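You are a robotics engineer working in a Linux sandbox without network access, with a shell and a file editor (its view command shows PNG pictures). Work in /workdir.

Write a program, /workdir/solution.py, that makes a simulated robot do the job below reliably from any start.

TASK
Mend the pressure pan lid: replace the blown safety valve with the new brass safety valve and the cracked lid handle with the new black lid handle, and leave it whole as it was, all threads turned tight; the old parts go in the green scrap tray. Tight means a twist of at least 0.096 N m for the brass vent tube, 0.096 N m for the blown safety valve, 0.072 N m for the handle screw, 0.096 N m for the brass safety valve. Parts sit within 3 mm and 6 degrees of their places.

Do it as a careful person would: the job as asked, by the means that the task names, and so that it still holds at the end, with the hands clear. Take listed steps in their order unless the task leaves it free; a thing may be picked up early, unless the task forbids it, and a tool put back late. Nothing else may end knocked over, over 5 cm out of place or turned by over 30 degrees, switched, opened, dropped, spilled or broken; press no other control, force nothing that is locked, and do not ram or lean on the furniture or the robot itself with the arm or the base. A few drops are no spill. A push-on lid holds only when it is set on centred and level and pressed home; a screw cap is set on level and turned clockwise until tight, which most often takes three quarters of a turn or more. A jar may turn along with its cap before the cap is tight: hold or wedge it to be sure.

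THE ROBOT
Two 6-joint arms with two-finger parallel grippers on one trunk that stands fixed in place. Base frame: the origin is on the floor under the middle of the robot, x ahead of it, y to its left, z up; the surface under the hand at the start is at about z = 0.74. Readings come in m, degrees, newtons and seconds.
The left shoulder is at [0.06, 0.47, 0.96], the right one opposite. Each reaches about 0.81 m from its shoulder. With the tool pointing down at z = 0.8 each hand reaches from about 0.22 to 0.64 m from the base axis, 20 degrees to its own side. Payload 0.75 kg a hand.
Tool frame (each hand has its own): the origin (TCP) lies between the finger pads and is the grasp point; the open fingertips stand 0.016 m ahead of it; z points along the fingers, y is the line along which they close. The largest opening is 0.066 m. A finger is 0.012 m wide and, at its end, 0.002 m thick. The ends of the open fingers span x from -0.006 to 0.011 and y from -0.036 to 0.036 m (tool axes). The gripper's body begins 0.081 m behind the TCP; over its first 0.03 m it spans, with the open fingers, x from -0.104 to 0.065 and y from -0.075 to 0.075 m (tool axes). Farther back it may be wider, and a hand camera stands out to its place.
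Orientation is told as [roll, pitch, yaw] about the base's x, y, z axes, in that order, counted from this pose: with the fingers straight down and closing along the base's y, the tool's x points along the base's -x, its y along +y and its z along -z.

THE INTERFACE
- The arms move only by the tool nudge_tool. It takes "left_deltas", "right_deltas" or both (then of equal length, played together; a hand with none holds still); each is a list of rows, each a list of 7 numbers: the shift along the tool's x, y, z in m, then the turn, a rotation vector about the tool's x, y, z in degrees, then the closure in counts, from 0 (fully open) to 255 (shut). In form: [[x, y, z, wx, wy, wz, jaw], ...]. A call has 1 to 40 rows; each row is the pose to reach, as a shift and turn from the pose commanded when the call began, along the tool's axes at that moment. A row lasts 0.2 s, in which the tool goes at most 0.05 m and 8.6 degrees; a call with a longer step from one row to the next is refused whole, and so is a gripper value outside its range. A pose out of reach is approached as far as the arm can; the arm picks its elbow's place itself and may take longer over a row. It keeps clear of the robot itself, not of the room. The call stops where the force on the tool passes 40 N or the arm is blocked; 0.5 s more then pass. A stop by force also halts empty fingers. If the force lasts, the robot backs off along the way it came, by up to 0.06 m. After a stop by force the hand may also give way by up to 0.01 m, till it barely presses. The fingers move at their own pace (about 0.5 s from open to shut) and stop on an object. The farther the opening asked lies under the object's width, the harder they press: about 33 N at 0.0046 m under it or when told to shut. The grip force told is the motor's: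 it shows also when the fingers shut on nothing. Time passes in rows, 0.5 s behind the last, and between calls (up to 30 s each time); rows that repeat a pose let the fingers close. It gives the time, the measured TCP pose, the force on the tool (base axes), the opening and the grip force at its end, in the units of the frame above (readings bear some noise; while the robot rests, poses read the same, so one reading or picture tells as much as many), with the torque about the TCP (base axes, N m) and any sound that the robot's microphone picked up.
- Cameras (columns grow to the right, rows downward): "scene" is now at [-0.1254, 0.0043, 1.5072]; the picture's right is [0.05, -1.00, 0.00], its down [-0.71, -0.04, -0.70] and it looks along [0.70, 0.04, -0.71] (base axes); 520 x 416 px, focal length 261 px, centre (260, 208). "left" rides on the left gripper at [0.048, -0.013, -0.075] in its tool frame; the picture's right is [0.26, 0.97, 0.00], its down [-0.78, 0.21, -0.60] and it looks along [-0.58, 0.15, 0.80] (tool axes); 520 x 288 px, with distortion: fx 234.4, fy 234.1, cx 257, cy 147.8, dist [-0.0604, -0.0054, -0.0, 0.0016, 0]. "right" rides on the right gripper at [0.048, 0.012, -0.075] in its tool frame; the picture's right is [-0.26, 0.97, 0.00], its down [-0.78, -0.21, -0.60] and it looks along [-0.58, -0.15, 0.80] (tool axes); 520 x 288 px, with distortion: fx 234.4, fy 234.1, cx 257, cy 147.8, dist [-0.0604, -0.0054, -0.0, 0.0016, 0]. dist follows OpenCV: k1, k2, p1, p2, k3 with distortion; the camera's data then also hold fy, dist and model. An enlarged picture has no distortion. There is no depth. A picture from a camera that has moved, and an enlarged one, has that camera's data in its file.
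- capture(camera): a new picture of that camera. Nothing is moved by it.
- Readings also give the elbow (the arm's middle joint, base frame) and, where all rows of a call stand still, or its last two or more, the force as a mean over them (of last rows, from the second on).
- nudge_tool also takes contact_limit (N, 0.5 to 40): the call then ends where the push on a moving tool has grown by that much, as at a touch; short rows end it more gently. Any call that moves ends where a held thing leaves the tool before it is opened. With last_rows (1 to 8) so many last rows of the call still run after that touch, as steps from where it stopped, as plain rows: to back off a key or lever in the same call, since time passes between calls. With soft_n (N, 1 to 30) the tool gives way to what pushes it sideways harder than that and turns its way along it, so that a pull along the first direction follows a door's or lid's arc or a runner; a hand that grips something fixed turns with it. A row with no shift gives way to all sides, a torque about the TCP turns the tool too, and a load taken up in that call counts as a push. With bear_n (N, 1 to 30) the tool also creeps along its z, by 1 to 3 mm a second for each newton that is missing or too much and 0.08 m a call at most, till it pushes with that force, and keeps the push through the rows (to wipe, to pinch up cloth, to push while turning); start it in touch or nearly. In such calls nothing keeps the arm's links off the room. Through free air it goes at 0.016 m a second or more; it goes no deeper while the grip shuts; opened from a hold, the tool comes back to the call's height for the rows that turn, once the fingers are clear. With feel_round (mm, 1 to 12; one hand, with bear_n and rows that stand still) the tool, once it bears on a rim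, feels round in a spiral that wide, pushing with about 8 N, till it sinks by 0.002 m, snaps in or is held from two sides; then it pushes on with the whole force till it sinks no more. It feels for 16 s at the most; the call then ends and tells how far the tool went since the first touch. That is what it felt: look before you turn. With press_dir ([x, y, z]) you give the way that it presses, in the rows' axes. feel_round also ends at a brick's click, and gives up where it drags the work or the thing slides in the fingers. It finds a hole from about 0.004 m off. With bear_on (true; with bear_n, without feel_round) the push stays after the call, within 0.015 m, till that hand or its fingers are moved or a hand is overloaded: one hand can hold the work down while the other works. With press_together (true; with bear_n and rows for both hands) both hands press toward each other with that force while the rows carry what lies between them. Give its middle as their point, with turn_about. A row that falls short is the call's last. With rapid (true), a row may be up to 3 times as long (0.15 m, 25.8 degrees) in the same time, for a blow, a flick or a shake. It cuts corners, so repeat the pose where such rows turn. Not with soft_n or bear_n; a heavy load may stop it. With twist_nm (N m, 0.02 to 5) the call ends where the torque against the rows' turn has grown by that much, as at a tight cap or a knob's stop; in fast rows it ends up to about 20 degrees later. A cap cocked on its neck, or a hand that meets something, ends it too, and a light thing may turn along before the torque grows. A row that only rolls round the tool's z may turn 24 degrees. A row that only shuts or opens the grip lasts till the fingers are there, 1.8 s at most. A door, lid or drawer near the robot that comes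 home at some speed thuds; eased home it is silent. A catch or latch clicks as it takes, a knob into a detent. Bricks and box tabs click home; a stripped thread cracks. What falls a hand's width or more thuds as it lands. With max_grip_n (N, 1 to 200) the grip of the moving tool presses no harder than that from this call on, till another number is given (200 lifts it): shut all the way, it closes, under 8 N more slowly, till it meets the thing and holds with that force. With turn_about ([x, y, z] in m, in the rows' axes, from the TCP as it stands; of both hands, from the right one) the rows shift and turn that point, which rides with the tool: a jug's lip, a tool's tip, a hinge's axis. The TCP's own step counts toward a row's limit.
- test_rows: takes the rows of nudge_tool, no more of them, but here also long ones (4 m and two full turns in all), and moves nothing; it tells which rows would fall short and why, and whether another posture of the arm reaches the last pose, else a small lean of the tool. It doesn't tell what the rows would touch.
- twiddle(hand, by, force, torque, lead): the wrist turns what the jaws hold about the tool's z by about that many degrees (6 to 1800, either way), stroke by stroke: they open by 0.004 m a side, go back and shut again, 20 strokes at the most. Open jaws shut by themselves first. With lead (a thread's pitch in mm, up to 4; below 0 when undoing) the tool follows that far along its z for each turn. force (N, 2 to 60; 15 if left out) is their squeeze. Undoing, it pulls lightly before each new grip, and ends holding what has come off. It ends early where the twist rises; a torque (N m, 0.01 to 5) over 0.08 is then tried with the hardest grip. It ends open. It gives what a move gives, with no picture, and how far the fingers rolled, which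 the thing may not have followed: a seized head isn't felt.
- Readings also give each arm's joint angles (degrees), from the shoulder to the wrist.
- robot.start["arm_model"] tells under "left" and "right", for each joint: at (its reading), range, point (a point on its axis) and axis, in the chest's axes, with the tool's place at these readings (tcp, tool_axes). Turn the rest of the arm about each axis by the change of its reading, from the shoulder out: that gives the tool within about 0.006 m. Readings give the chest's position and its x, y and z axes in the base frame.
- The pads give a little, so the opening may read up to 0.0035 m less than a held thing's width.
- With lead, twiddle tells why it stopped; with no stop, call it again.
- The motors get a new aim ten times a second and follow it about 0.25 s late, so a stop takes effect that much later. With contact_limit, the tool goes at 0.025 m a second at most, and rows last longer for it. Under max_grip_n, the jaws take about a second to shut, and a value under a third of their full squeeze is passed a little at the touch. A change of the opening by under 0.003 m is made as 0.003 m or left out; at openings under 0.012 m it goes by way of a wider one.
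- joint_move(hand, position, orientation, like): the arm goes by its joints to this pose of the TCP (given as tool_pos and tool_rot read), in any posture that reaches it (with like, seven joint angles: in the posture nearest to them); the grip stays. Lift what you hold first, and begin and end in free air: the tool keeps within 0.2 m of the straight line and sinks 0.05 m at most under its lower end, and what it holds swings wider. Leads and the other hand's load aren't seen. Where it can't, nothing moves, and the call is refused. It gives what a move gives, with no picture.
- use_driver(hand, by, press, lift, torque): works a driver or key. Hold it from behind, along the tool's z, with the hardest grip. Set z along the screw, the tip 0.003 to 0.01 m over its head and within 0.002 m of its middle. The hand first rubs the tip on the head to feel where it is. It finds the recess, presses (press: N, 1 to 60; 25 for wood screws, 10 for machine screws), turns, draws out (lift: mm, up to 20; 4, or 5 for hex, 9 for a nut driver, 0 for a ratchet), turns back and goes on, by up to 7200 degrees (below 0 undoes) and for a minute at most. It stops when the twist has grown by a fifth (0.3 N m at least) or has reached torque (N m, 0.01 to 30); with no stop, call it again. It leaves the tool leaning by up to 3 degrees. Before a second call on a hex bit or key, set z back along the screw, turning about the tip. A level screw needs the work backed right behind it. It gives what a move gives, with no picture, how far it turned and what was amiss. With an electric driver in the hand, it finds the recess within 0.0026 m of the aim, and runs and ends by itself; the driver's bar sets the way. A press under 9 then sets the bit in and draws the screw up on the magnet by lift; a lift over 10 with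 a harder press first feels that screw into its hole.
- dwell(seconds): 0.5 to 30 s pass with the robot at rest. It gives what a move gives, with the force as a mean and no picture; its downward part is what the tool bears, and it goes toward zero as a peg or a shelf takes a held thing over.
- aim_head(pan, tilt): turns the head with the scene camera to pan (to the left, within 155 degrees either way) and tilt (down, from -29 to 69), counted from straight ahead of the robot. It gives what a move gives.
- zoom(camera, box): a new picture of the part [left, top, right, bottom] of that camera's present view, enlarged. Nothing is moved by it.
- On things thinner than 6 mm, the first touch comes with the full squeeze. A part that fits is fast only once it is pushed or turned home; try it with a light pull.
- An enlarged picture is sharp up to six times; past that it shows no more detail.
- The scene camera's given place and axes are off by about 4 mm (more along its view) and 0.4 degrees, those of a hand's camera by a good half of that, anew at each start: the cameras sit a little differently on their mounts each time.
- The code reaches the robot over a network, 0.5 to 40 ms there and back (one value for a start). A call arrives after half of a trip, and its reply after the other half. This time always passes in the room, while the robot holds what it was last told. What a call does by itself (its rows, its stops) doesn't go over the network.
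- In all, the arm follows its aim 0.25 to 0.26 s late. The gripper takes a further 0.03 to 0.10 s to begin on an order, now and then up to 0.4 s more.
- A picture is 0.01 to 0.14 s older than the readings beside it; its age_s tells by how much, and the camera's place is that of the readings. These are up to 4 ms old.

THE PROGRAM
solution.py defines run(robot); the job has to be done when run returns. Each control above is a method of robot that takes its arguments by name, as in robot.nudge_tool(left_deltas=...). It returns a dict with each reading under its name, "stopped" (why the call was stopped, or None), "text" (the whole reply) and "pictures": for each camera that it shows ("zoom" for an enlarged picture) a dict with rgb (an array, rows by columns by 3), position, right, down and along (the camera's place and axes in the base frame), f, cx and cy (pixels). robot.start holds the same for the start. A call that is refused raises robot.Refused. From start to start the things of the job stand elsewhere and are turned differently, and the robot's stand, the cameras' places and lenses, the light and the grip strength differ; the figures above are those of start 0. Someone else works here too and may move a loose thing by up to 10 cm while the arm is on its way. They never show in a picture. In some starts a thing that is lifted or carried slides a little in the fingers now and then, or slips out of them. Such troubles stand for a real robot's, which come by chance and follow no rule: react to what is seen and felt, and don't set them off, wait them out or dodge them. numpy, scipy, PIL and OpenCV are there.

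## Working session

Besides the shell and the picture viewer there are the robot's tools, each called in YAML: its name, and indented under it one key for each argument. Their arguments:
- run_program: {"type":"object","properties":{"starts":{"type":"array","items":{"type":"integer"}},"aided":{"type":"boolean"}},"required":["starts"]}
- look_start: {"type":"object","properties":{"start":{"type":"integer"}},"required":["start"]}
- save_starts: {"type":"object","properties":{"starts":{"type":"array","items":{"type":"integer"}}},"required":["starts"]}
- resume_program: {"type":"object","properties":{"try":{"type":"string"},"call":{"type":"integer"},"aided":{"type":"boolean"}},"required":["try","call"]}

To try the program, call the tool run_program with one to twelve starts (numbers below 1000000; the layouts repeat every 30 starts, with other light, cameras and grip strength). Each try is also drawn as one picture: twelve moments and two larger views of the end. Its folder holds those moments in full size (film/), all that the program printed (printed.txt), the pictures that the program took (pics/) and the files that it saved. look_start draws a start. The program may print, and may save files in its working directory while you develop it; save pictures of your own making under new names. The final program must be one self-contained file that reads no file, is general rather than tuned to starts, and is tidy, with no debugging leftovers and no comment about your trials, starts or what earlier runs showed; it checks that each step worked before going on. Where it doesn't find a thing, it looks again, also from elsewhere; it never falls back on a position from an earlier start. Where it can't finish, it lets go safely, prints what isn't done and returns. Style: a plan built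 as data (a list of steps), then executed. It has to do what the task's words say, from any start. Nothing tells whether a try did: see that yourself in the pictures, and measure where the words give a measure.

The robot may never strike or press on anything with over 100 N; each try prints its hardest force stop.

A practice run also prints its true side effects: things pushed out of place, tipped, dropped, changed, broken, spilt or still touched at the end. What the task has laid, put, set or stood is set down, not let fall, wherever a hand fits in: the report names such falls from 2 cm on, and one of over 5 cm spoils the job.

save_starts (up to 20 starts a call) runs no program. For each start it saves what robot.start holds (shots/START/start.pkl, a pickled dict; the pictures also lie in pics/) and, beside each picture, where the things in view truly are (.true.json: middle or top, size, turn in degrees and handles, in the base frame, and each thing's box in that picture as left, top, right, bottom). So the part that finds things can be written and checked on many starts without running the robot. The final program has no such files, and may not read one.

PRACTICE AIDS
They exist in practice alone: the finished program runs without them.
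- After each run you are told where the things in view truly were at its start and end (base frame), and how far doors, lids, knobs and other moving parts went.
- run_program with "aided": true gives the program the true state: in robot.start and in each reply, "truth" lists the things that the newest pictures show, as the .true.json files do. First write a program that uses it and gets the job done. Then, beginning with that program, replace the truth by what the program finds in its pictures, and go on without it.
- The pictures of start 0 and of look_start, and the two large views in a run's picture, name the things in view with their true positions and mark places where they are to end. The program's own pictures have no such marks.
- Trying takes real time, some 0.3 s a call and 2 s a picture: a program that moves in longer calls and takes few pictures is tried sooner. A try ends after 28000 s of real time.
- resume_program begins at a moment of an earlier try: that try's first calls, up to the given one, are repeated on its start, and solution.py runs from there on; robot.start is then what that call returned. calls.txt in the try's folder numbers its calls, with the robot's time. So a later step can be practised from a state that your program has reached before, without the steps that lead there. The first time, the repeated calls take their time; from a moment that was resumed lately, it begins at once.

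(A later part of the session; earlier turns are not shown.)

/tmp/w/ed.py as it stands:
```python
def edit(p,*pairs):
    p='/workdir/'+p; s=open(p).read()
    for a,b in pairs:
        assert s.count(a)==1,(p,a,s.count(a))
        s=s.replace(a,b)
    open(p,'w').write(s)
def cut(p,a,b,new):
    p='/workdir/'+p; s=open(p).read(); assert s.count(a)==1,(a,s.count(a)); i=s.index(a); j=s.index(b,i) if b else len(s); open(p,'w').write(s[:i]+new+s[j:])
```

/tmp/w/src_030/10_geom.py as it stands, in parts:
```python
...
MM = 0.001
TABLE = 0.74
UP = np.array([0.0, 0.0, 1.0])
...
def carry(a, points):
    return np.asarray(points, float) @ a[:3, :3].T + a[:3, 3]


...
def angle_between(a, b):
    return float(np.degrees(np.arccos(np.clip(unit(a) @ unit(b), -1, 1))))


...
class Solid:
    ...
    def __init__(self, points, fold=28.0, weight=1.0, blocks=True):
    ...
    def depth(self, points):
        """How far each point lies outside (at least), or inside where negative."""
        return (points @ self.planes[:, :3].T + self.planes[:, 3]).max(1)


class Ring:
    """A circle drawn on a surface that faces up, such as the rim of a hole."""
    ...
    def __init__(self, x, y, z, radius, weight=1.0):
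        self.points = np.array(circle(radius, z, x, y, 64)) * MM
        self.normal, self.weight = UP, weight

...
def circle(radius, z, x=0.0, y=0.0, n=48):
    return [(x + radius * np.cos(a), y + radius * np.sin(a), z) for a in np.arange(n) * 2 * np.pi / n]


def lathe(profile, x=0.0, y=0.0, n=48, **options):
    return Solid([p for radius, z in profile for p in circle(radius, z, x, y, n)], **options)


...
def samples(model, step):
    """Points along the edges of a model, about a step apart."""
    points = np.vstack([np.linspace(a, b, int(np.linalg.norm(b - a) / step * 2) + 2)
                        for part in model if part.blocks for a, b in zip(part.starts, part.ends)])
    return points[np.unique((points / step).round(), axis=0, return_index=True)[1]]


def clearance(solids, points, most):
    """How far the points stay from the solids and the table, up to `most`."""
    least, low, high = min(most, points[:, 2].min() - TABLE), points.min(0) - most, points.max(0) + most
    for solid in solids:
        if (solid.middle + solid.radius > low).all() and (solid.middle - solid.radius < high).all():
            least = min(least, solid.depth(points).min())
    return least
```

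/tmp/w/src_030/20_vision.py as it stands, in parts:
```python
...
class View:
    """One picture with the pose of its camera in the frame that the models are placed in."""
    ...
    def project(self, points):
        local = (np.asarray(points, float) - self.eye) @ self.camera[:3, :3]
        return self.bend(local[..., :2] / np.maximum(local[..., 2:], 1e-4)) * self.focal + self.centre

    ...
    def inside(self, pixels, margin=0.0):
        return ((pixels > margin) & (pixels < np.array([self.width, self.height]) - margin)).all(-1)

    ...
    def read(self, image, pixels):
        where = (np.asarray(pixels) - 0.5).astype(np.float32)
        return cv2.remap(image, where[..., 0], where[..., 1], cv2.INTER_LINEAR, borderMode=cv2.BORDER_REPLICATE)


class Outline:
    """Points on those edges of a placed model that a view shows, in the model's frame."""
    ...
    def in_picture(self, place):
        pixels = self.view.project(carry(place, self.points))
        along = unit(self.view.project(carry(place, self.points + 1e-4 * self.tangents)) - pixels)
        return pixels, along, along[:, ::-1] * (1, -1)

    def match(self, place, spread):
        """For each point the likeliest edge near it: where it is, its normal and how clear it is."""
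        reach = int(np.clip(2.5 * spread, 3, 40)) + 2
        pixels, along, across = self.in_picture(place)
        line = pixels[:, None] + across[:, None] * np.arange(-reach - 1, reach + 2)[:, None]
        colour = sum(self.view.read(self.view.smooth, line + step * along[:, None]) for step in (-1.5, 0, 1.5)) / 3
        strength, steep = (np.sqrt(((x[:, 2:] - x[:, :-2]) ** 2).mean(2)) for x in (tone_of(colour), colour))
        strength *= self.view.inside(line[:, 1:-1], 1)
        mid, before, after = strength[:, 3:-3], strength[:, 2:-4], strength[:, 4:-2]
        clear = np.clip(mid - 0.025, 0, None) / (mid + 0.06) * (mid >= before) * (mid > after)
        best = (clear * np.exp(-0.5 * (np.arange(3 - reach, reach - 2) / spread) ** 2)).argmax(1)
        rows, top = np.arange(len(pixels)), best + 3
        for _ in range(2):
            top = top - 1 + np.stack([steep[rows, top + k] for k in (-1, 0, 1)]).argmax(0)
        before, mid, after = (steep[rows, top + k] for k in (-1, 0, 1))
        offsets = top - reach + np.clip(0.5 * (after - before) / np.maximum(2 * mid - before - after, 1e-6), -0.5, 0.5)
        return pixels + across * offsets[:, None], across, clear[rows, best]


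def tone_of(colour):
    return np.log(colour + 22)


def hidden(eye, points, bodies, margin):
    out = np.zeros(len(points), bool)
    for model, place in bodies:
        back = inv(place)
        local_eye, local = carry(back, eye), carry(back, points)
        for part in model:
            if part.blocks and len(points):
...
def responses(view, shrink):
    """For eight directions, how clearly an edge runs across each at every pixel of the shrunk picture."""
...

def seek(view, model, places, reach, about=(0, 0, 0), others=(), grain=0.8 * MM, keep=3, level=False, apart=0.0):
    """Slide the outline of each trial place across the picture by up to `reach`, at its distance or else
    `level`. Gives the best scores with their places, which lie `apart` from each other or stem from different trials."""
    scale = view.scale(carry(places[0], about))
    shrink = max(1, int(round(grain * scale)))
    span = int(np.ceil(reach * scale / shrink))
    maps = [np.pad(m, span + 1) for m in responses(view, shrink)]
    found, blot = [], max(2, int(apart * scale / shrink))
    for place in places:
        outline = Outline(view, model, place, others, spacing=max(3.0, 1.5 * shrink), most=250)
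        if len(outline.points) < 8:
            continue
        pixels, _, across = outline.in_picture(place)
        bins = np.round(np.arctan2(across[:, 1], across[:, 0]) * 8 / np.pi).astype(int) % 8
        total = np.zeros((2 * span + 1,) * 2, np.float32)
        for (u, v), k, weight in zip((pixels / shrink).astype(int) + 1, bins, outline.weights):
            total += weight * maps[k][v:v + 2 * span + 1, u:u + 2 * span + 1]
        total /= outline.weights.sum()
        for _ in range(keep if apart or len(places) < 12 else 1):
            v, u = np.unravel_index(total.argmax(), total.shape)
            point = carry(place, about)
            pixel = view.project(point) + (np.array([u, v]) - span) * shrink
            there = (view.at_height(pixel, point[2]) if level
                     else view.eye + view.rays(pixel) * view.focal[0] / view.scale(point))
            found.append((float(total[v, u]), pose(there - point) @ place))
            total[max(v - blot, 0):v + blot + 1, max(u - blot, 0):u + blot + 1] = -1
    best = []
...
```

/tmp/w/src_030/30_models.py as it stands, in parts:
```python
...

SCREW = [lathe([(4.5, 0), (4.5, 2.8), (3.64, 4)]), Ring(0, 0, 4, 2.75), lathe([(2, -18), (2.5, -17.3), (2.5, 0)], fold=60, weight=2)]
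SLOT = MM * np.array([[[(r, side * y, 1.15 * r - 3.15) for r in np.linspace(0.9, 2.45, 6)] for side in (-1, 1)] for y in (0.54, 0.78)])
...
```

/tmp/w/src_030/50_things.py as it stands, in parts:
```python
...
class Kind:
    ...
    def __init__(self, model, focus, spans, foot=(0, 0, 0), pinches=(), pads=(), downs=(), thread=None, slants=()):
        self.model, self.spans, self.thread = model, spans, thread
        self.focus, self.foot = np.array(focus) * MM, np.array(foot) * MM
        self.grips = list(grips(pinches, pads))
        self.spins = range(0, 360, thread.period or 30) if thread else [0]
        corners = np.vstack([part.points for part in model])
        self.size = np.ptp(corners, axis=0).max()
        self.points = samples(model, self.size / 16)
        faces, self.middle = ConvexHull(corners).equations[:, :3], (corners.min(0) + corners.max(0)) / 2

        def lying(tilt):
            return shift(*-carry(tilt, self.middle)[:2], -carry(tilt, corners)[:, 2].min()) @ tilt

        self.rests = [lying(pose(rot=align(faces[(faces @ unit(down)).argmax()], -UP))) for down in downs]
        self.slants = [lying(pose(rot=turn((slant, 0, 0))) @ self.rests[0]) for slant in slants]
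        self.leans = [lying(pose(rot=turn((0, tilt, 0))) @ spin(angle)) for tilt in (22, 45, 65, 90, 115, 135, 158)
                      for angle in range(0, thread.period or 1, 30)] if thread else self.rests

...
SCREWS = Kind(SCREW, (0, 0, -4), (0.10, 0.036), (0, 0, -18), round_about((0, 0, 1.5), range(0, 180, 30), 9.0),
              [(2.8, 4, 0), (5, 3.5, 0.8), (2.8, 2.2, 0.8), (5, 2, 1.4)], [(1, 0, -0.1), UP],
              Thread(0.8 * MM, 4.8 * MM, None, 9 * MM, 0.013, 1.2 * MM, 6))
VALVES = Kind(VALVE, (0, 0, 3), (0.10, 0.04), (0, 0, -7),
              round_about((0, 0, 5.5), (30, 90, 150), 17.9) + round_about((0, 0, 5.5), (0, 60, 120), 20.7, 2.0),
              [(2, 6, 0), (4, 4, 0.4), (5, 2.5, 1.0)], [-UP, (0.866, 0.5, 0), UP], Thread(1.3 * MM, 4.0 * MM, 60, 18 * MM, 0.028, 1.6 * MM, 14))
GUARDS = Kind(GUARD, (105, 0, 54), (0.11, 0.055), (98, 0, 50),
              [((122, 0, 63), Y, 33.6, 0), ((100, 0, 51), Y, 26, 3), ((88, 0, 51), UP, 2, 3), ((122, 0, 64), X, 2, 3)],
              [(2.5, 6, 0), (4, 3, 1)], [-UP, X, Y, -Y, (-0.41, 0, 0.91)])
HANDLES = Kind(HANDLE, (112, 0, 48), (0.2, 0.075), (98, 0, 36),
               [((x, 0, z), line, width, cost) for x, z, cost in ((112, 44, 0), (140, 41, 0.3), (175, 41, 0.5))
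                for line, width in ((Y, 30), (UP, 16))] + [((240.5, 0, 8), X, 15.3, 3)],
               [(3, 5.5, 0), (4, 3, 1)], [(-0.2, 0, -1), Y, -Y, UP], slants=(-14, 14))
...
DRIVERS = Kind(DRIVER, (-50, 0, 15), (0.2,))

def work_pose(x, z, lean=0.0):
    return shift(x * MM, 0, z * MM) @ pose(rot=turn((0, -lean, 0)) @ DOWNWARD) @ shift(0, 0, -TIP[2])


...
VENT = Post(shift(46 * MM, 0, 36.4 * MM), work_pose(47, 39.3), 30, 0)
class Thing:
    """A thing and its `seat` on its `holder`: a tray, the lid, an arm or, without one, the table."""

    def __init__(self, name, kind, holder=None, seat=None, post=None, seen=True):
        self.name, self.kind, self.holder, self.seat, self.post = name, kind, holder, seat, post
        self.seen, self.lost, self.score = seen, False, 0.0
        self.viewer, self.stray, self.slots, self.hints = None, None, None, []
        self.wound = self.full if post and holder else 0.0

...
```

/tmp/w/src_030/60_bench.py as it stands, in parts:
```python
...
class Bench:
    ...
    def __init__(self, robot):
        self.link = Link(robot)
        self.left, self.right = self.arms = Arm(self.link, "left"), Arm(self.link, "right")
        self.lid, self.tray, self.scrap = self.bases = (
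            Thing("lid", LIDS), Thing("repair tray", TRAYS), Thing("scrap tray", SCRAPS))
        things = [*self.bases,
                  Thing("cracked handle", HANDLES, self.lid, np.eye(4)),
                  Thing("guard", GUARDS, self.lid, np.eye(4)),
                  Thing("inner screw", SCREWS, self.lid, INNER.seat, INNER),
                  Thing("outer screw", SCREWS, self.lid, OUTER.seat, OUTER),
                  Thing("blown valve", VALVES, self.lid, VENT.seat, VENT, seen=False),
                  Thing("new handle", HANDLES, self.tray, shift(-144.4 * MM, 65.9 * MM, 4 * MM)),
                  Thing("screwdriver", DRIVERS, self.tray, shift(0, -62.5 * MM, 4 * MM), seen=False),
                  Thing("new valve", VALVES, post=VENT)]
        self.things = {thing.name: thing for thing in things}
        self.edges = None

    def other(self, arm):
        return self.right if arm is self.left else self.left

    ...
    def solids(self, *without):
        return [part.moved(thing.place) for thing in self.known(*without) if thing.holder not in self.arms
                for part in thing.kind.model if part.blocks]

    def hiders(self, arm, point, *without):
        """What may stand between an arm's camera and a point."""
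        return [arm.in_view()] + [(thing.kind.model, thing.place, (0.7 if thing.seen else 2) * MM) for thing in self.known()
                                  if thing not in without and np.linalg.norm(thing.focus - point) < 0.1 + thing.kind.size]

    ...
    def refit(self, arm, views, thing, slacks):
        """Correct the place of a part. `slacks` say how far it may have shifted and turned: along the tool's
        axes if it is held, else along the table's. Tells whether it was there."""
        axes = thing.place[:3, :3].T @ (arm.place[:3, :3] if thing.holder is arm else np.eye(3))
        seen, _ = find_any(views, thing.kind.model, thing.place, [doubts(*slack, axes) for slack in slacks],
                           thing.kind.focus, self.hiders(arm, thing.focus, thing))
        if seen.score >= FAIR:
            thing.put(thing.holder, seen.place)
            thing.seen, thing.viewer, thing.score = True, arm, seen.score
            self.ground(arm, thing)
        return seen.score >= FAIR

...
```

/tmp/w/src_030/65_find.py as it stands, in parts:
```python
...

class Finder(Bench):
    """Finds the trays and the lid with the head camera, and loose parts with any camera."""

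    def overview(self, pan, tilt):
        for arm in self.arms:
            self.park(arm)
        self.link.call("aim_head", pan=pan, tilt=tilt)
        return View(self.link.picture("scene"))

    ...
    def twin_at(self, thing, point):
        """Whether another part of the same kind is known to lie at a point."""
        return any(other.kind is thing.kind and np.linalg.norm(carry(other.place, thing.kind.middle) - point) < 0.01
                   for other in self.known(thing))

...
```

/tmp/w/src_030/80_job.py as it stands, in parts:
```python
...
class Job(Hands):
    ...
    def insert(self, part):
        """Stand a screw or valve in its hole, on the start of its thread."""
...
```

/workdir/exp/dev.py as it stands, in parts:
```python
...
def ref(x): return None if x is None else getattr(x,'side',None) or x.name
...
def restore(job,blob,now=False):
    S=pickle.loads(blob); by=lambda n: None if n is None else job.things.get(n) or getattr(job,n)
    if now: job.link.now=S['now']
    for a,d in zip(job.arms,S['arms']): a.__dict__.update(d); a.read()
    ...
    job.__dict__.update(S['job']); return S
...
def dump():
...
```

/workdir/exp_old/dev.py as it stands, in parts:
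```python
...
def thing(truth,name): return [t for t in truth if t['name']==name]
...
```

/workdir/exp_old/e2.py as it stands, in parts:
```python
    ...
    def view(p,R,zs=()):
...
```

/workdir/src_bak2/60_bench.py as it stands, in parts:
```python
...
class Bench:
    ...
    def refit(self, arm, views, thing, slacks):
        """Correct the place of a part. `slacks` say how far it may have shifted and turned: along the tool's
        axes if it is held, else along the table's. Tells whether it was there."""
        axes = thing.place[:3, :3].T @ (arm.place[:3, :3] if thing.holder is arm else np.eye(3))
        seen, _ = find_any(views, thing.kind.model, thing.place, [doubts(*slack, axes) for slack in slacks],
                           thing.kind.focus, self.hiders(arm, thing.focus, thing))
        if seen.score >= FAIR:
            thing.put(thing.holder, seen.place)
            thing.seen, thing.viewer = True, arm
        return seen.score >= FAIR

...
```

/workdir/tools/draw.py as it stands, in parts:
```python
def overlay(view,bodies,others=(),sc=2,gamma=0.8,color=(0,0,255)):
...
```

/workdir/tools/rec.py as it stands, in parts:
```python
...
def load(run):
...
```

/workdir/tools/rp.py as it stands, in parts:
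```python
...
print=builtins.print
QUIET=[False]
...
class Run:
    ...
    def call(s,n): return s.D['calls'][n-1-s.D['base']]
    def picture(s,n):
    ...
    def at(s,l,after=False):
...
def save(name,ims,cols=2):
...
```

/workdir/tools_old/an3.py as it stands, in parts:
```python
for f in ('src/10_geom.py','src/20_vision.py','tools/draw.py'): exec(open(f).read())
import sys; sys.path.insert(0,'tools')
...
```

View /workdir/view/pv.png

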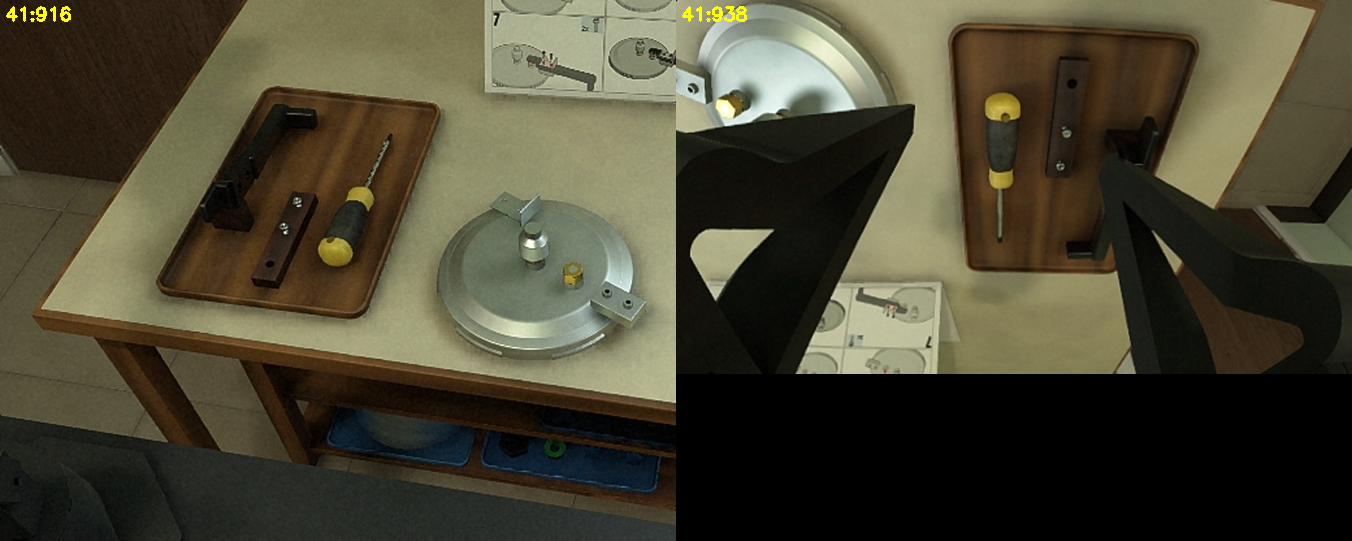

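```bash
cd /workdir && cat > /tmp/w/e1.py <<'E'
exec(open('/tmp/w/ed.py').read())
edit('src/30_models.py',("SCREW = [lathe([(4.5, 0), (4.5, 2.8), (3.64, 4)]), Ring(0, 0, 4, 2.75),","SCREW = [lathe([(4.6, 0), (4.6, 2.8), (3.72, 4)]), Ring(0, 0, 4, 2.8),"))
edit('src/10_geom.py',('''def clearance(solids, points, most):
    """How far the points stay from the solids and the table, up to `most`."""
    least, low, high = min(most, points[:, 2].min() - TABLE), points.min(0) - most, points.max(0) + most
    for solid in solids:
        if (solid.middle + solid.radius > low).all() and (solid.middle - solid.radius < high).all():
            least = min(least, solid.depth(points).min())
''','''def clearance(solids, points, most, radii=0.0):
    """How far the points, or balls round them, stay from the solids and the table, up to `most`."""
    least, reach = min(most, (points[:, 2] - radii).min() - TABLE), most + np.max(radii)
    low, high = points.min(0) - reach, points.max(0) + reach
    for solid in solids:
        if (solid.middle + solid.radius > low).all() and (solid.middle - solid.radius < high).all():
            least = min(least, (solid.depth(points) - radii).min())
'''))
edit('src/20_vision.py',('''def tone_of(colour):
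    return np.log(colour + 22)
''','''def tone_of(colour):
    return np.log(colour + 22)


def tinted(colour, tint):
    """Which colours lie within a tint: the ranges of its warmth, its greenness and its brightness."""
    red, green, blue = np.moveaxis(np.log(colour + 8), -1, 0)
    traits = np.stack([red - blue, green - (red + blue) / 2, colour.mean(-1)], -1)
    return ((traits > np.min(tint, 1)) & (traits < np.max(tint, 1))).all(-1)
'''),
('''    def match(self, place, spread):''','''    def evidence(self, place):
        """For each point, how clearly an edge there stands out from the picture's grain."""
        pixels, along, across = self.in_picture(place)
        line = pixels[:, None] + across[:, None] * np.arange(-10, 11)[:, None]
        tone = tone_of(sum(self.view.read(self.view.smooth, line + 1.5 * k * along[:, None]) for k in range(-2, 3)) / 5)
        strength = np.sqrt(((tone[:, 2:] - tone[:, :-2]) ** 2).mean(2))
        return np.clip((strength[:, 8:11].max(1) - 0.012) / (2 * np.median(strength, axis=1) + 0.008) - 0.5, 0, 1)

    def match(self, place, spread):'''),
('''def seek(view, model, places, reach, about=(0, 0, 0), others=(), grain=0.8 * MM, keep=3, level=False, apart=0.0):
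    """Slide the outline of each trial place across the picture by up to `reach`, at its distance or else
    `level`. Gives the best scores with their places, which lie `apart` from each other or stem from different trials."""
    scale = view.scale(carry(places[0], about))
    shrink = max(1, int(round(grain * scale)))
    span = int(np.ceil(reach * scale / shrink))
    maps = [np.pad(m, span + 1) for m in responses(view, shrink)]
''','''def seek(view, model, places, reach, about=(0, 0, 0), others=(), grain=0.8 * MM, keep=3, level=False, apart=0.0,
         patch=None):
    """Slide the outline of each trial place across the picture by up to `reach`, at its distance or else
    `level`. Gives the best scores with their places, which lie `apart` from each other or stem from different
    trials. A `patch` is points inside the model and a mask of where the picture has their colour."""
    scale = view.scale(carry(places[0], about))
    shrink = max(1, int(round(grain * scale)))
    span = int(np.ceil(reach * scale / shrink))
    maps = responses(view, shrink)
    if patch:
        maps.append(cv2.resize(patch[1].astype(np.float32), maps[0].shape[::-1], interpolation=cv2.INTER_AREA))
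    maps = [np.pad(m, span + 1) for m in maps]
'''),
('''        total = np.zeros((2 * span + 1,) * 2, np.float32)
        for (u, v), k, weight in zip((pixels / shrink).astype(int) + 1, bins, outline.weights):
            total += weight * maps[k][v:v + 2 * span + 1, u:u + 2 * span + 1]
        total /= outline.weights.sum()
''','''        marks = list(zip(pixels, bins, outline.weights / outline.weights.sum()))
        if patch:
            inner = view.project(carry(place, patch[0]))
            marks += [(pixel, 8, 0.25 / len(inner)) for pixel in inner[view.inside(inner, 1)]]
        total = np.zeros((2 * span + 1,) * 2, np.float32)
        for pixel, k, weight in marks:
            u, v = (pixel / shrink).astype(int) + 1
            total += weight * maps[k][v:v + 2 * span + 1, u:u + 2 * span + 1]
'''))
edit('src/50_things.py',
('''        self.points = samples(model, self.size / 16)
''','''        self.points = samples(model, self.size / 16)
        self.body = np.vstack([part.middle + 0.6 * (samples([part], self.size / 5) - part.middle)
                               for part in model if part.blocks])
'''),
("for tilt in (22, 45, 65, 90, 115, 135, 158)","for tilt in (0, 22, 45, 65, 90, 115, 135, 158)"),
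('''    def __init__(self, name, kind, holder=None, seat=None, post=None, seen=True):
        self.name, self.kind, self.holder, self.seat, self.post = name, kind, holder, seat, post
        self.seen, self.lost, self.score = seen, False, 0.0
        self.viewer, self.stray, self.slots, self.hints = None, None, None, []
''','''    def __init__(self, name, kind, tint=None, holder=None, seat=None, post=None, seen=True):
        self.name, self.kind, self.tint, self.holder, self.seat, self.post = name, kind, tint, holder, seat, post
        self.seen, self.lost, self.tries = seen, False, 0
        self.viewer, self.stray, self.slots, self.hints, self.misses = None, None, None, [], []
'''),
('''def work_pose(''','''STEEL = (-0.5, 0.5), (-0.1, 0.3), (28, 256)
BRASS = (0.4, 1.6), (0.15, 0.7), (25, 256)
SOOTY = (-0.3, 0.6), (-0.1, 0.35), (0, 80)
BLACK = (-0.6, 0.35), (-0.1, 0.3), (0, 80)
FADED = (-0.2, 0.5), (-0.1, 0.25), (25, 140)


def work_pose('''))
edit('src/60_bench.py',
('Thing("cracked handle", HANDLES, self.lid','Thing("cracked handle", HANDLES, FADED, self.lid'),
('Thing("guard", GUARDS, self.lid','Thing("guard", GUARDS, STEEL, self.lid'),
('Thing("inner screw", SCREWS, self.lid','Thing("inner screw", SCREWS, STEEL, self.lid'),
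('Thing("outer screw", SCREWS, self.lid','Thing("outer screw", SCREWS, STEEL, self.lid'),
('Thing("blown valve", VALVES, self.lid','Thing("blown valve", VALVES, SOOTY, self.lid'),
('Thing("new handle", HANDLES, self.tray','Thing("new handle", HANDLES, BLACK, self.tray'),
('Thing("screwdriver", DRIVERS, self.tray','Thing("screwdriver", DRIVERS, None, self.tray'),
('Thing("new valve", VALVES, post=VENT)','Thing("new valve", VALVES, BRASS, post=VENT)'),
("thing.seen, thing.viewer, thing.score = True, arm, seen.score","thing.seen, thing.viewer = True, arm"))
edit('src/65_find.py',('''class Finder(Bench):''','''def likeness(view, thing, place, others=()):
    """How much what a picture shows at a place is like a part: by its colour, and by those of its edges
    that aren't edges of the other things."""
    outline, body = Outline(view, thing.kind.model, place, others), carry(place, thing.kind.body)
    shown = view.inside(view.project(body), 1) & ~hidden(view.eye, body, [other[:2] for other in others], 0.0)
    if len(outline.points) < 8 or not shown.any():
        return 0.0
    colour = tinted(view.read(view.smooth, view.project(body[None, shown])), thing.tint).mean()
    (pixels, along, _), weights = outline.in_picture(place), outline.weights.copy()
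    for model, where, margin in others[1:]:
        theirs, tangents, _ = Outline(view, model, where, others[:1], spacing=2.0, most=2000).in_picture(where)
        near = np.linalg.norm(pixels[:, None] - theirs, axis=2) < 1.5 + 1.2 * margin * view.scale(body[0])
        weights[(near & (np.abs(along @ tangents.T) > 0.9)).any(1)] = 0.0
    edges = outline.evidence(place) @ weights / max(weights.sum(), 0.7 * outline.weights.sum())
    return edges * min(colour / 0.45, 1.0) * min(shown.mean() / 0.6, 1.0)


class Finder(Bench):'''))
E
python3 /tmp/w/e1.py && cat > /tmp/w/ev4.py <<'E'
import sys,re; sys.path.insert(0,'/workdir/tools')
from rp import *
QUIET[0]=True
D=pickle.load(open('/tmp/w/ds0.pkl','rb'))+pickle.load(open('/tmp/w/ds1.pkl','rb'))
rows=[]; RS={}
for d in D:
    if d['run'] not in RS: RS={d['run']:Run(d['run'])}
    R=RS[d['run']]; job=R.job; restore(job,R.looks[d['k']]['state'],True)
    if d['m']: job.link.now=R.call(d['m'])['reply']; [a.read() for a in job.arms]
    arm=getattr(job,R.pics[d['n']]['cam']); v=View(R.picture(d['n']),arm.place@arm.mount); t=job.things[d['thing']]; t.lost=True; kind=t.kind
    others=job.hiders(arm,d['point'],t); solids=job.solids(t,job.things['screwdriver'])
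    g=[]
    for score,count,place,tilt in d['res']:
        pts=carry(place,np.vstack([p.points for p in kind.model])); mid=(pts.min(0)+pts.max(0))/2
        best=min(d['truth'],key=lambda x:np.linalg.norm(np.array(x['centre'])-mid),default=None)
        dist=np.linalg.norm(np.array(best['centre'])-mid) if best else 1
        dt=abs(best['tilt']-angle_between(place[:3,2],UP)) if best else 180
        g.append(dict(run=d['run'],n=d['n'],kind='screw' if 'screw' in t.name else t.name,score=score,like=likeness(v,t,place,others),dist=dist,dt=dt,tilt=tilt,gap=clearance(solids,carry(place,kind.points),0.03),twin=job.twin_at(t,mid)))
    if g: rows.append(g)
pickle.dump(rows,open('/tmp/w/ev4.pkl','wb'))
E
cat > /tmp/w/ev5.py <<'E'
import pickle,numpy as np
rows=pickle.load(open('/tmp/w/ev4.pkl','rb'))
f=lambda r:(r['like']*r['score'])**0.5+0.05*(r['tilt']<5)-max(-r['gap']-0.005,0)/0.025
for kind in sorted({g[0]['kind'] for g in rows}):
    out=sorted([max(g,key=f) for g in rows if g[0]['kind']==kind],key=f,reverse=True); nf=0; print('==',kind,len(out))
    for r in out:
        T=r['dist']<0.022; nf+=not T
        if nf<7 or T: print('%s %s#%d %.2f | sc %.2f like %.2f gap %.0f d %.0f dt %.0f %s'%('TRUE ' if T else 'false',r['run'].replace('start',''),r['n'],f(r),r['score'],r['like'],r['gap']*1e3,min(r['dist']*1e3,99),r['dt'],'twin' if r['twin'] else ''))
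E
time python3 /tmp/w/ev4.py && python3 /tmp/w/ev5.py
```

```text
== guard 64
TRUE  030_32#484 1.00 | sc 0.98 like 0.93 gap 0 d 4 dt 0 
TRUE  029_2#889 0.93 | sc 0.84 like 0.93 gap 0 d 3 dt 1 
false 030_34#792 0.49 | sc 0.86 like 0.23 gap -1 d 99 dt 156 
false 030_42#80 0.49 | sc 0.42 like 0.47 gap 7 d 99 dt 155 
false 029_0#515 0.45 | sc 0.73 like 0.21 gap 8 d 99 dt 156 
false 030_34#489 0.44 | sc 0.55 like 0.35 gap -3 d 52 dt 153 
false 029_7#86 0.42 | sc 0.79 like 0.17 gap -2 d 89 dt 156 
false 030_31#508 0.40 | sc 0.43 like 0.29 gap 9 d 99 dt 89 
TRUE  029_3#352 0.23 | sc 0.44 like 0.11 gap -6 d 15 dt 156 
== new handle 10
TRUE  029_16#882 0.85 | sc 0.87 like 0.90 gap -7 d 22 dt 1 
false 030_41#1022 0.23 | sc 0.49 like 0.07 gap 2 d 99 dt 1 
false 030_41#953 0.21 | sc 0.40 like 0.11 gap 16 d 99 dt 4 
false 030_41#922 0.05 | sc 0.44 like 0.00 gap -2 d 99 dt 90 
false 030_41#932 0.05 | sc 0.43 like 0.00 gap 1 d 99 dt 1 
false 030_41#946 0.05 | sc 0.30 like 0.00 gap 12 d 99 dt 77 
false 030_41#1124 0.05 | sc 0.28 like 0.00 gap -2 d 99 dt 1 
== new valve 55
TRUE  029_16#42 1.01 | sc 0.95 like 0.97 gap 2 d 3 dt 2 
TRUE  030_16#42 1.00 | sc 0.94 like 0.97 gap 1 d 2 dt 2 
TRUE  029_9#959 0.98 | sc 0.96 like 0.90 gap -4 d 2 dt 1 
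TRUE  029_1#43 0.97 | sc 0.90 like 0.93 gap -1 d 18 dt 1 
TRUE  030_37#42 0.97 | sc 0.90 like 0.93 gap 0 d 6 dt 2 
TRUE  029_0#42 0.96 | sc 0.89 like 0.93 gap 1 d 7 dt 1 
TRUE  030_30#42 0.96 | sc 0.90 like 0.91 gap 2 d 5 dt 1 
TRUE  030_41#42 0.96 | sc 0.87 like 0.94 gap -2 d 14 dt 2 
TRUE  030_31#42 0.95 | sc 0.88 like 0.93 gap 1 d 13 dt 1 
TRUE  030_42#42 0.95 | sc 0.89 like 0.90 gap -1 d 16 dt 1 
TRUE  029_11#42 0.95 | sc 0.88 like 0.92 gap -0 d 13 dt 2 
TRUE  030_32#41 0.94 | sc 0.86 like 0.92 gap 1 d 4 dt 1 
TRUE  029_4#43 0.91 | sc 0.84 like 0.99 gap -3 d 5 dt 23 
TRUE  030_34#43 0.89 | sc 0.90 like 0.89 gap 0 d 3 dt 2 
TRUE  029_7#863 0.89 | sc 0.74 like 0.96 gap -0 d 4 dt 4 
TRUE  029_7#42 0.89 | sc 0.83 like 0.84 gap 2 d 6 dt 1 
TRUE  029_5#43 0.89 | sc 0.81 like 0.87 gap -2 d 3 dt 3 
TRUE  030_37#712 0.89 | sc 0.75 like 0.94 gap -3 d 11 dt 0 
TRUE  029_8#747 0.88 | sc 0.82 like 0.84 gap 3 d 4 dt 1 
TRUE  030_8#759 0.88 | sc 0.78 like 0.89 gap 3 d 4 dt 0 
TRUE  029_10#43 0.87 | sc 0.79 like 0.96 gap -2 d 9 dt 19 
TRUE  029_2#42 0.87 | sc 0.82 like 0.82 gap 2 d 3 dt 0 
TRUE  030_47#42 0.85 | sc 0.75 like 0.85 gap 3 d 8 dt 1 
TRUE  029_9#43 0.80 | sc 0.76 like 0.75 gap 3 d 7 dt 2 
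TRUE  030_48#42 0.77 | sc 0.69 like 0.74 gap 3 d 4 dt 2 
TRUE  029_8#817 0.76 | sc 0.65 like 0.77 gap 1 d 4 dt 0 
TRUE  030_48#893 0.75 | sc 0.64 like 0.76 gap -4 d 9 dt 1 
TRUE  030_33#42 0.74 | sc 0.67 like 0.70 gap 5 d 6 dt 1 
TRUE  029_3#46 0.73 | sc 0.66 like 0.71 gap 4 d 5 dt 1 
TRUE  030_8#43 0.71 | sc 0.70 like 0.71 gap 3 d 2 dt 1 
TRUE  029_8#43 0.70 | sc 0.71 like 0.70 gap 4 d 3 dt 85 
false 030_37#1097 0.35 | sc 0.40 like 0.23 gap 9 d 99 dt 180 
false 029_3#44 0.14 | sc 0.45 like 0.04 gap 4 d 99 dt 15 
false 029_3#42 0.13 | sc 0.32 like 0.02 gap -5 d 99 dt 0 
false 029_3#1065 0.05 | sc 0.15 like 0.00 gap -3 d 99 dt 180 
false 029_5#500 0.05 | sc 0.21 like 0.00 gap 0 d 99 dt 180 
false 029_8#742 0.05 | sc 0.16 like 0.00 gap 4 d 99 dt 180 
== screw 40
false 030_42#350 0.74 | sc 0.78 like 0.71 gap 3 d 23 dt 156 
false 029_16#792 0.73 | sc 0.86 like 0.62 gap -4 d 99 dt 180 
false 029_16#590 0.73 | sc 0.89 like 0.64 gap -6 d 99 dt 180 
false 030_31#599 0.68 | sc 0.74 like 0.63 gap -3 d 99 dt 156 
false 030_42#155 0.63 | sc 0.59 like 0.58 gap -1 d 99 dt 84 
false 030_34#1465 0.63 | sc 0.75 like 0.52 gap -5 d 99 dt 180 
TRUE  030_16#1237 0.52 | sc 0.57 like 0.48 gap -2 d 19 dt 154 
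real	0m29.209s
user	0m28.754s
sys	0m0.517s
```

```bash
cd /workdir && cat > /tmp/w/ev6.py <<'E'
import sys; sys.path.insert(0,'/workdir/tools')
from rp import *
QUIET[0]=True
D=pickle.load(open('/tmp/w/ds0.pkl','rb'))+pickle.load(open('/tmp/w/ds1.pkl','rb')); ims=[]
for a in sys.argv[1:]:
    run,n=a.split('#'); run=run.replace('_','_start'); d=[d for d in D if d['run']==run and d['n']==int(n)][0]
    R=Run(run); job=R.job; restore(job,R.looks[d['k']]['state'],True)
    if d['m']: job.link.now=R.call(d['m'])['reply']; [x.read() for x in job.arms]
    arm=getattr(job,R.pics[d['n']]['cam']); v=View(R.picture(d['n']),arm.place@arm.mount); t=job.things[d['thing']]; t.lost=True
    others=job.hiders(arm,d['point'],t)
    place=max(d['res'],key=lambda r:r[0]*likeness(v,t,r[2],others))[2]
    im=overlay(v,[(t.kind.model,place)],[],1.0); cv2.putText(im,a,(5,20),0,0.6,(0,255,255),2); ims.append(im)
save('v1',ims,3)
E
python3 /tmp/w/ev6.py '030_42#350' '029_16#792' '029_16#590' '030_31#599' '030_42#155' '030_34#1465'
```

```text
(no output)
```

View /workdir/view/v1.png

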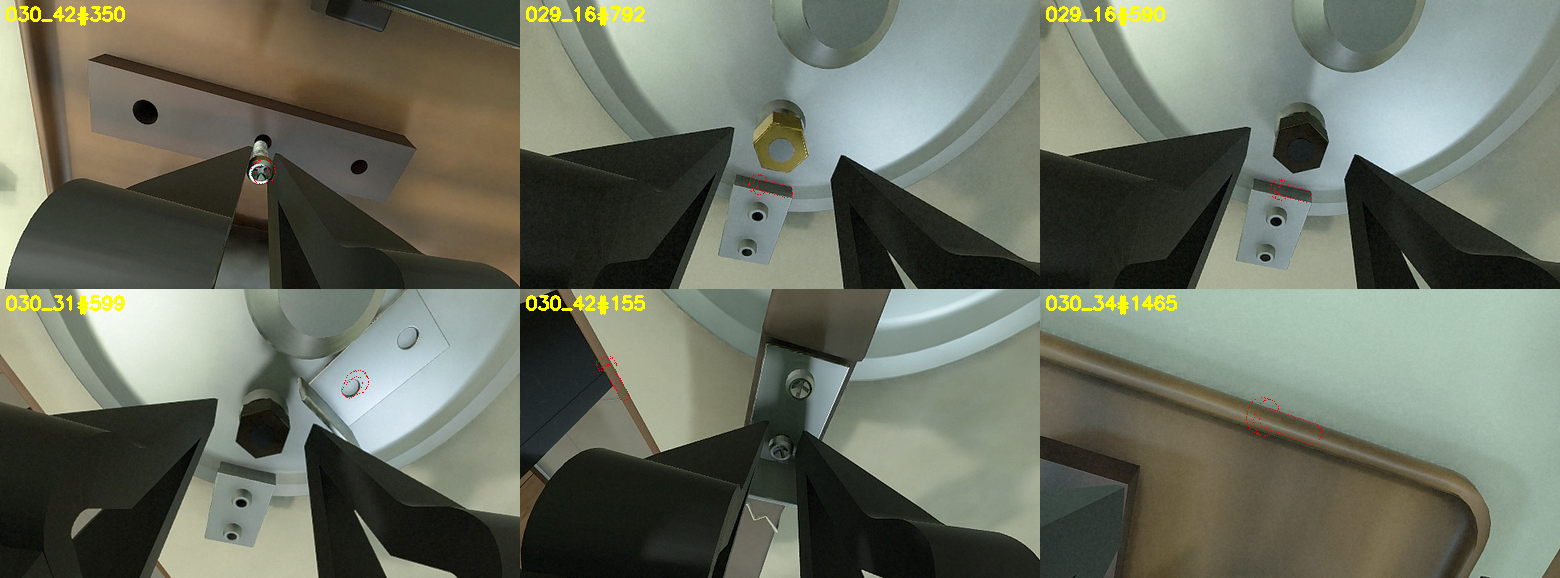

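```bash
cd /workdir && cat > /tmp/w/e2.py <<'E'
exec(open('/tmp/w/ed.py').read())
edit('src/65_find.py',('''    edges = outline.evidence(place) @ weights / max(weights.sum(), 0.7 * outline.weights.sum())
    return edges *''','''    ways = np.eye(4)[np.round(np.arctan2(along[:, 1], along[:, 0]) * 4 / np.pi).astype(int) % 4]
    whole = outline.weights @ ways + 1e-9
    edges = np.average((outline.evidence(place) * weights) @ ways / np.maximum(weights @ ways, 0.7 * whole),
                       weights=np.minimum(whole, 0.12 * whole.sum()))
    return edges *'''))
E
python3 /tmp/w/e2.py; python3 /tmp/w/ev4.py && python3 /tmp/w/ev5.py | awk '!/^TRUE/ || $3<0.8' ; cat > /tmp/w/ev7.py <<'E'
import sys,glob; sys.path.insert(0,'/workdir/tools')
from rp import *
QUIET[0]=True; out={}; rng=np.random.default_rng(0)
for run in sorted(glob.glob('/workdir/runs/030_*')):
    R=Run(run.split('/')[-1]); job=R.job
    ls=[l for l in R.looks if l['f']=='refit' and l.get('score',0)>0.7 and len(l['views'])>1]
    for i in rng.choice(len(ls),40,replace=False):
        l=ls[i]; arm,views=R.at(l,True); t=job.things[l['thing']]
        if t.holder is arm: continue
        v=max(views,key=lambda v:v.focal[0]); o=job.hiders(arm,t.focus,t)
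        out.setdefault((t.name.replace('inner ','').replace('outer ',''),ref(t.holder)),[]).append([likeness(x,t,t.place,o) for x in sorted(views,key=lambda v:v.focal[0])])
for k,v in sorted(out.items(),key=str): print(k,len(v),np.round(np.quantile(v,[0,0.1,0.5,0.9],axis=0).T*100).tolist())
E
python3 /tmp/w/ev7.py
```

```text
== guard 64
false 030_34#792 0.50 | sc 0.95 like 0.26 gap -2 d 99 dt 156 
false 030_42#80 0.47 | sc 0.42 like 0.42 gap 7 d 99 dt 155 
false 029_0#515 0.42 | sc 0.73 like 0.18 gap 8 d 99 dt 156 
false 029_7#86 0.38 | sc 0.79 like 0.14 gap -2 d 89 dt 156 
false 030_34#489 0.36 | sc 0.39 like 0.25 gap -2 d 53 dt 156 
false 030_34#377 0.36 | sc 0.30 like 0.32 gap -4 d 61 dt 157 
TRUE  029_3#352 0.24 | sc 0.44 like 0.12 gap -6 d 15 dt 156 
TRUE  029_5#1414 0.24 | sc 0.45 like 0.11 gap -6 d 21 dt 90 
== new handle 10
false 030_41#1022 0.21 | sc 0.49 like 0.05 gap 2 d 99 dt 1 
false 030_41#953 0.21 | sc 0.40 like 0.10 gap 16 d 99 dt 4 
false 030_41#922 0.05 | sc 0.44 like 0.00 gap -2 d 99 dt 90 
false 030_41#932 0.05 | sc 0.43 like 0.00 gap 1 d 99 dt 1 
false 030_41#946 0.05 | sc 0.30 like 0.00 gap 12 d 99 dt 77 
false 030_41#1124 0.05 | sc 0.28 like 0.00 gap -2 d 99 dt 1 
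== new valve 55
TRUE  030_48#42 0.77 | sc 0.69 like 0.74 gap 3 d 4 dt 2 
TRUE  029_8#817 0.76 | sc 0.65 like 0.78 gap 1 d 4 dt 0 
TRUE  029_3#46 0.74 | sc 0.66 like 0.73 gap 4 d 5 dt 1 
TRUE  030_33#42 0.74 | sc 0.67 like 0.71 gap 5 d 6 dt 1 
TRUE  030_48#893 0.72 | sc 0.65 like 0.69 gap -3 d 9 dt 1 
TRUE  030_8#43 0.72 | sc 0.70 like 0.73 gap 3 d 2 dt 1 
TRUE  029_8#43 0.71 | sc 0.71 like 0.71 gap 4 d 3 dt 85 
false 030_37#1097 0.33 | sc 0.32 like 0.24 gap 10 d 99 dt 180 
false 029_3#44 0.13 | sc 0.45 like 0.04 gap 4 d 99 dt 15 
false 029_3#42 0.12 | sc 0.32 like 0.02 gap -5 d 99 dt 0 
false 029_3#1065 0.05 | sc 0.15 like 0.00 gap -3 d 99 dt 180 
false 029_5#500 0.05 | sc 0.21 like 0.00 gap 0 d 99 dt 180 
false 029_8#742 0.05 | sc 0.16 like 0.00 gap 4 d 99 dt 180 
== screw 40
false 030_42#350 0.77 | sc 0.78 like 0.75 gap 3 d 23 dt 156 
false 030_34#1348 0.75 | sc 0.71 like 0.68 gap 5 d 99 dt 177 
false 030_31#599 0.72 | sc 0.74 like 0.70 gap -3 d 99 dt 156 
false 029_16#792 0.66 | sc 0.86 like 0.51 gap -4 d 99 dt 180 
false 029_16#590 0.62 | sc 0.89 like 0.47 gap -6 d 99 dt 180 
false 030_16#1124 0.59 | sc 0.74 like 0.47 gap -2 d 99 dt 180 
TRUE  030_16#1237 0.53 | sc 0.57 like 0.49 gap -2 d 19 dt 154 
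('blown valve', 'lid') 41 [[50.0, 72.0, 87.0, 93.0], [62.0, 85.0, 95.0, 99.0]]
('blown valve', 'scrap tray') 7 [[75.0, 75.0, 88.0, 96.0], [75.0, 81.0, 92.0, 96.0]]
('blown valve', None) 8 [[75.0, 83.0, 94.0, 97.0], [89.0, 93.0, 96.0, 99.0]]
('cracked handle', 'lid') 9 [[51.0, 60.0, 69.0, 93.0], [17.0, 40.0, 51.0, 68.0]]
('cracked handle', 'scrap tray') 1 [[80.0, 80.0, 80.0, 80.0], [63.0, 63.0, 63.0, 63.0]]
('cracked handle', None) 1 [[71.0, 71.0, 71.0, 71.0], [50.0, 50.0, 50.0, 50.0]]
('guard', 'lid') 14 [[36.0, 39.0, 53.0, 76.0], [57.0, 59.0, 66.0, 80.0]]
('guard', 'repair tray') 15 [[0.0, 1.0, 91.0, 98.0], [0.0, 0.0, 91.0, 96.0]]
('new handle', 'lid') 3 [[89.0, 89.0, 92.0, 95.0], [48.0, 48.0, 48.0, 59.0]]
('new handle', 'repair tray') 11 [[92.0, 93.0, 95.0, 96.0], [41.0, 43.0, 48.0, 50.0]]
('new valve', 'lid') 41 [[70.0, 80.0, 90.0, 96.0], [75.0, 88.0, 95.0, 97.0]]
('new valve', 'repair tray') 2 [[94.0, 94.0, 95.0, 96.0], [92.0, 93.0, 93.0, 94.0]]
('new valve', None) 23 [[63.0, 68.0, 87.0, 92.0], [66.0, 67.0, 73.0, 95.0]]
('screw', 'lid') 243 [[10.0, 21.0, 35.0, 49.0], [32.0, 41.0, 49.0, 61.0]]
('screw', 'repair tray') 14 [[0.0, 40.0, 47.0, 53.0], [0.0, 44.0, 47.0, 57.0]]
```

```bash
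cd /workdir && cat > /tmp/w/ev8.py <<'E'
import sys,glob; sys.path.insert(0,'/workdir/tools')
from rp import *
QUIET[0]=True; rng=np.random.default_rng(0); ims=[]
for run in ['030_start16','030_start32','030_start34']:
    R=Run(run); job=R.job
    ls=[l for l in R.looks if l['f']=='refit' and l.get('score',0)>0.7 and len(l['views'])>1 and 'screw' in l['thing']]
    got=set()
    for l in ls[::-1]:
        arm,views=R.at(l,True); t=job.things[l['thing']]
        if ref(t.holder) in got: continue
        got.add(ref(t.holder))
        v=max(views,key=lambda v:v.focal[0]); o=job.hiders(arm,t.focus,t)
        ol=Outline(v,t.kind.model,t.place,o); e=ol.evidence(t.place); px=ol.in_picture(t.place)[0]
        c=v.project(t.focus).astype(int); im=cv2.resize(v.rgb[...,::-1],None,fx=2,fy=2,interpolation=cv2.INTER_CUBIC).copy()
        for p,x in zip(px,e): cv2.circle(im,tuple((p*2).astype(int)),2,(0,int(255*x),int(255*(1-x))),-1)
        im=np.pad(im,((200,200),(200,200),(0,0)))[2*c[1]:2*c[1]+400,2*c[0]:2*c[0]+400].copy()
        col=tinted(v.read(v.smooth,v.project(carry(t.place,t.kind.body)[None])),t.tint).mean()
        b=carry(t.place,t.kind.body); sh=(~hidden(v.eye,b,[x[:2] for x in o],0.0)).mean()
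        cv2.putText(im,'%.2f e%.2f c%.2f s%.2f'%(likeness(v,t,t.place,o),e.mean(),col,sh),(5,20),0,0.6,(0,255,255),2); ims.append(im)
save('v1',ims,3)
E
python3 /tmp/w/ev8.py
```

```text
(no output)
```

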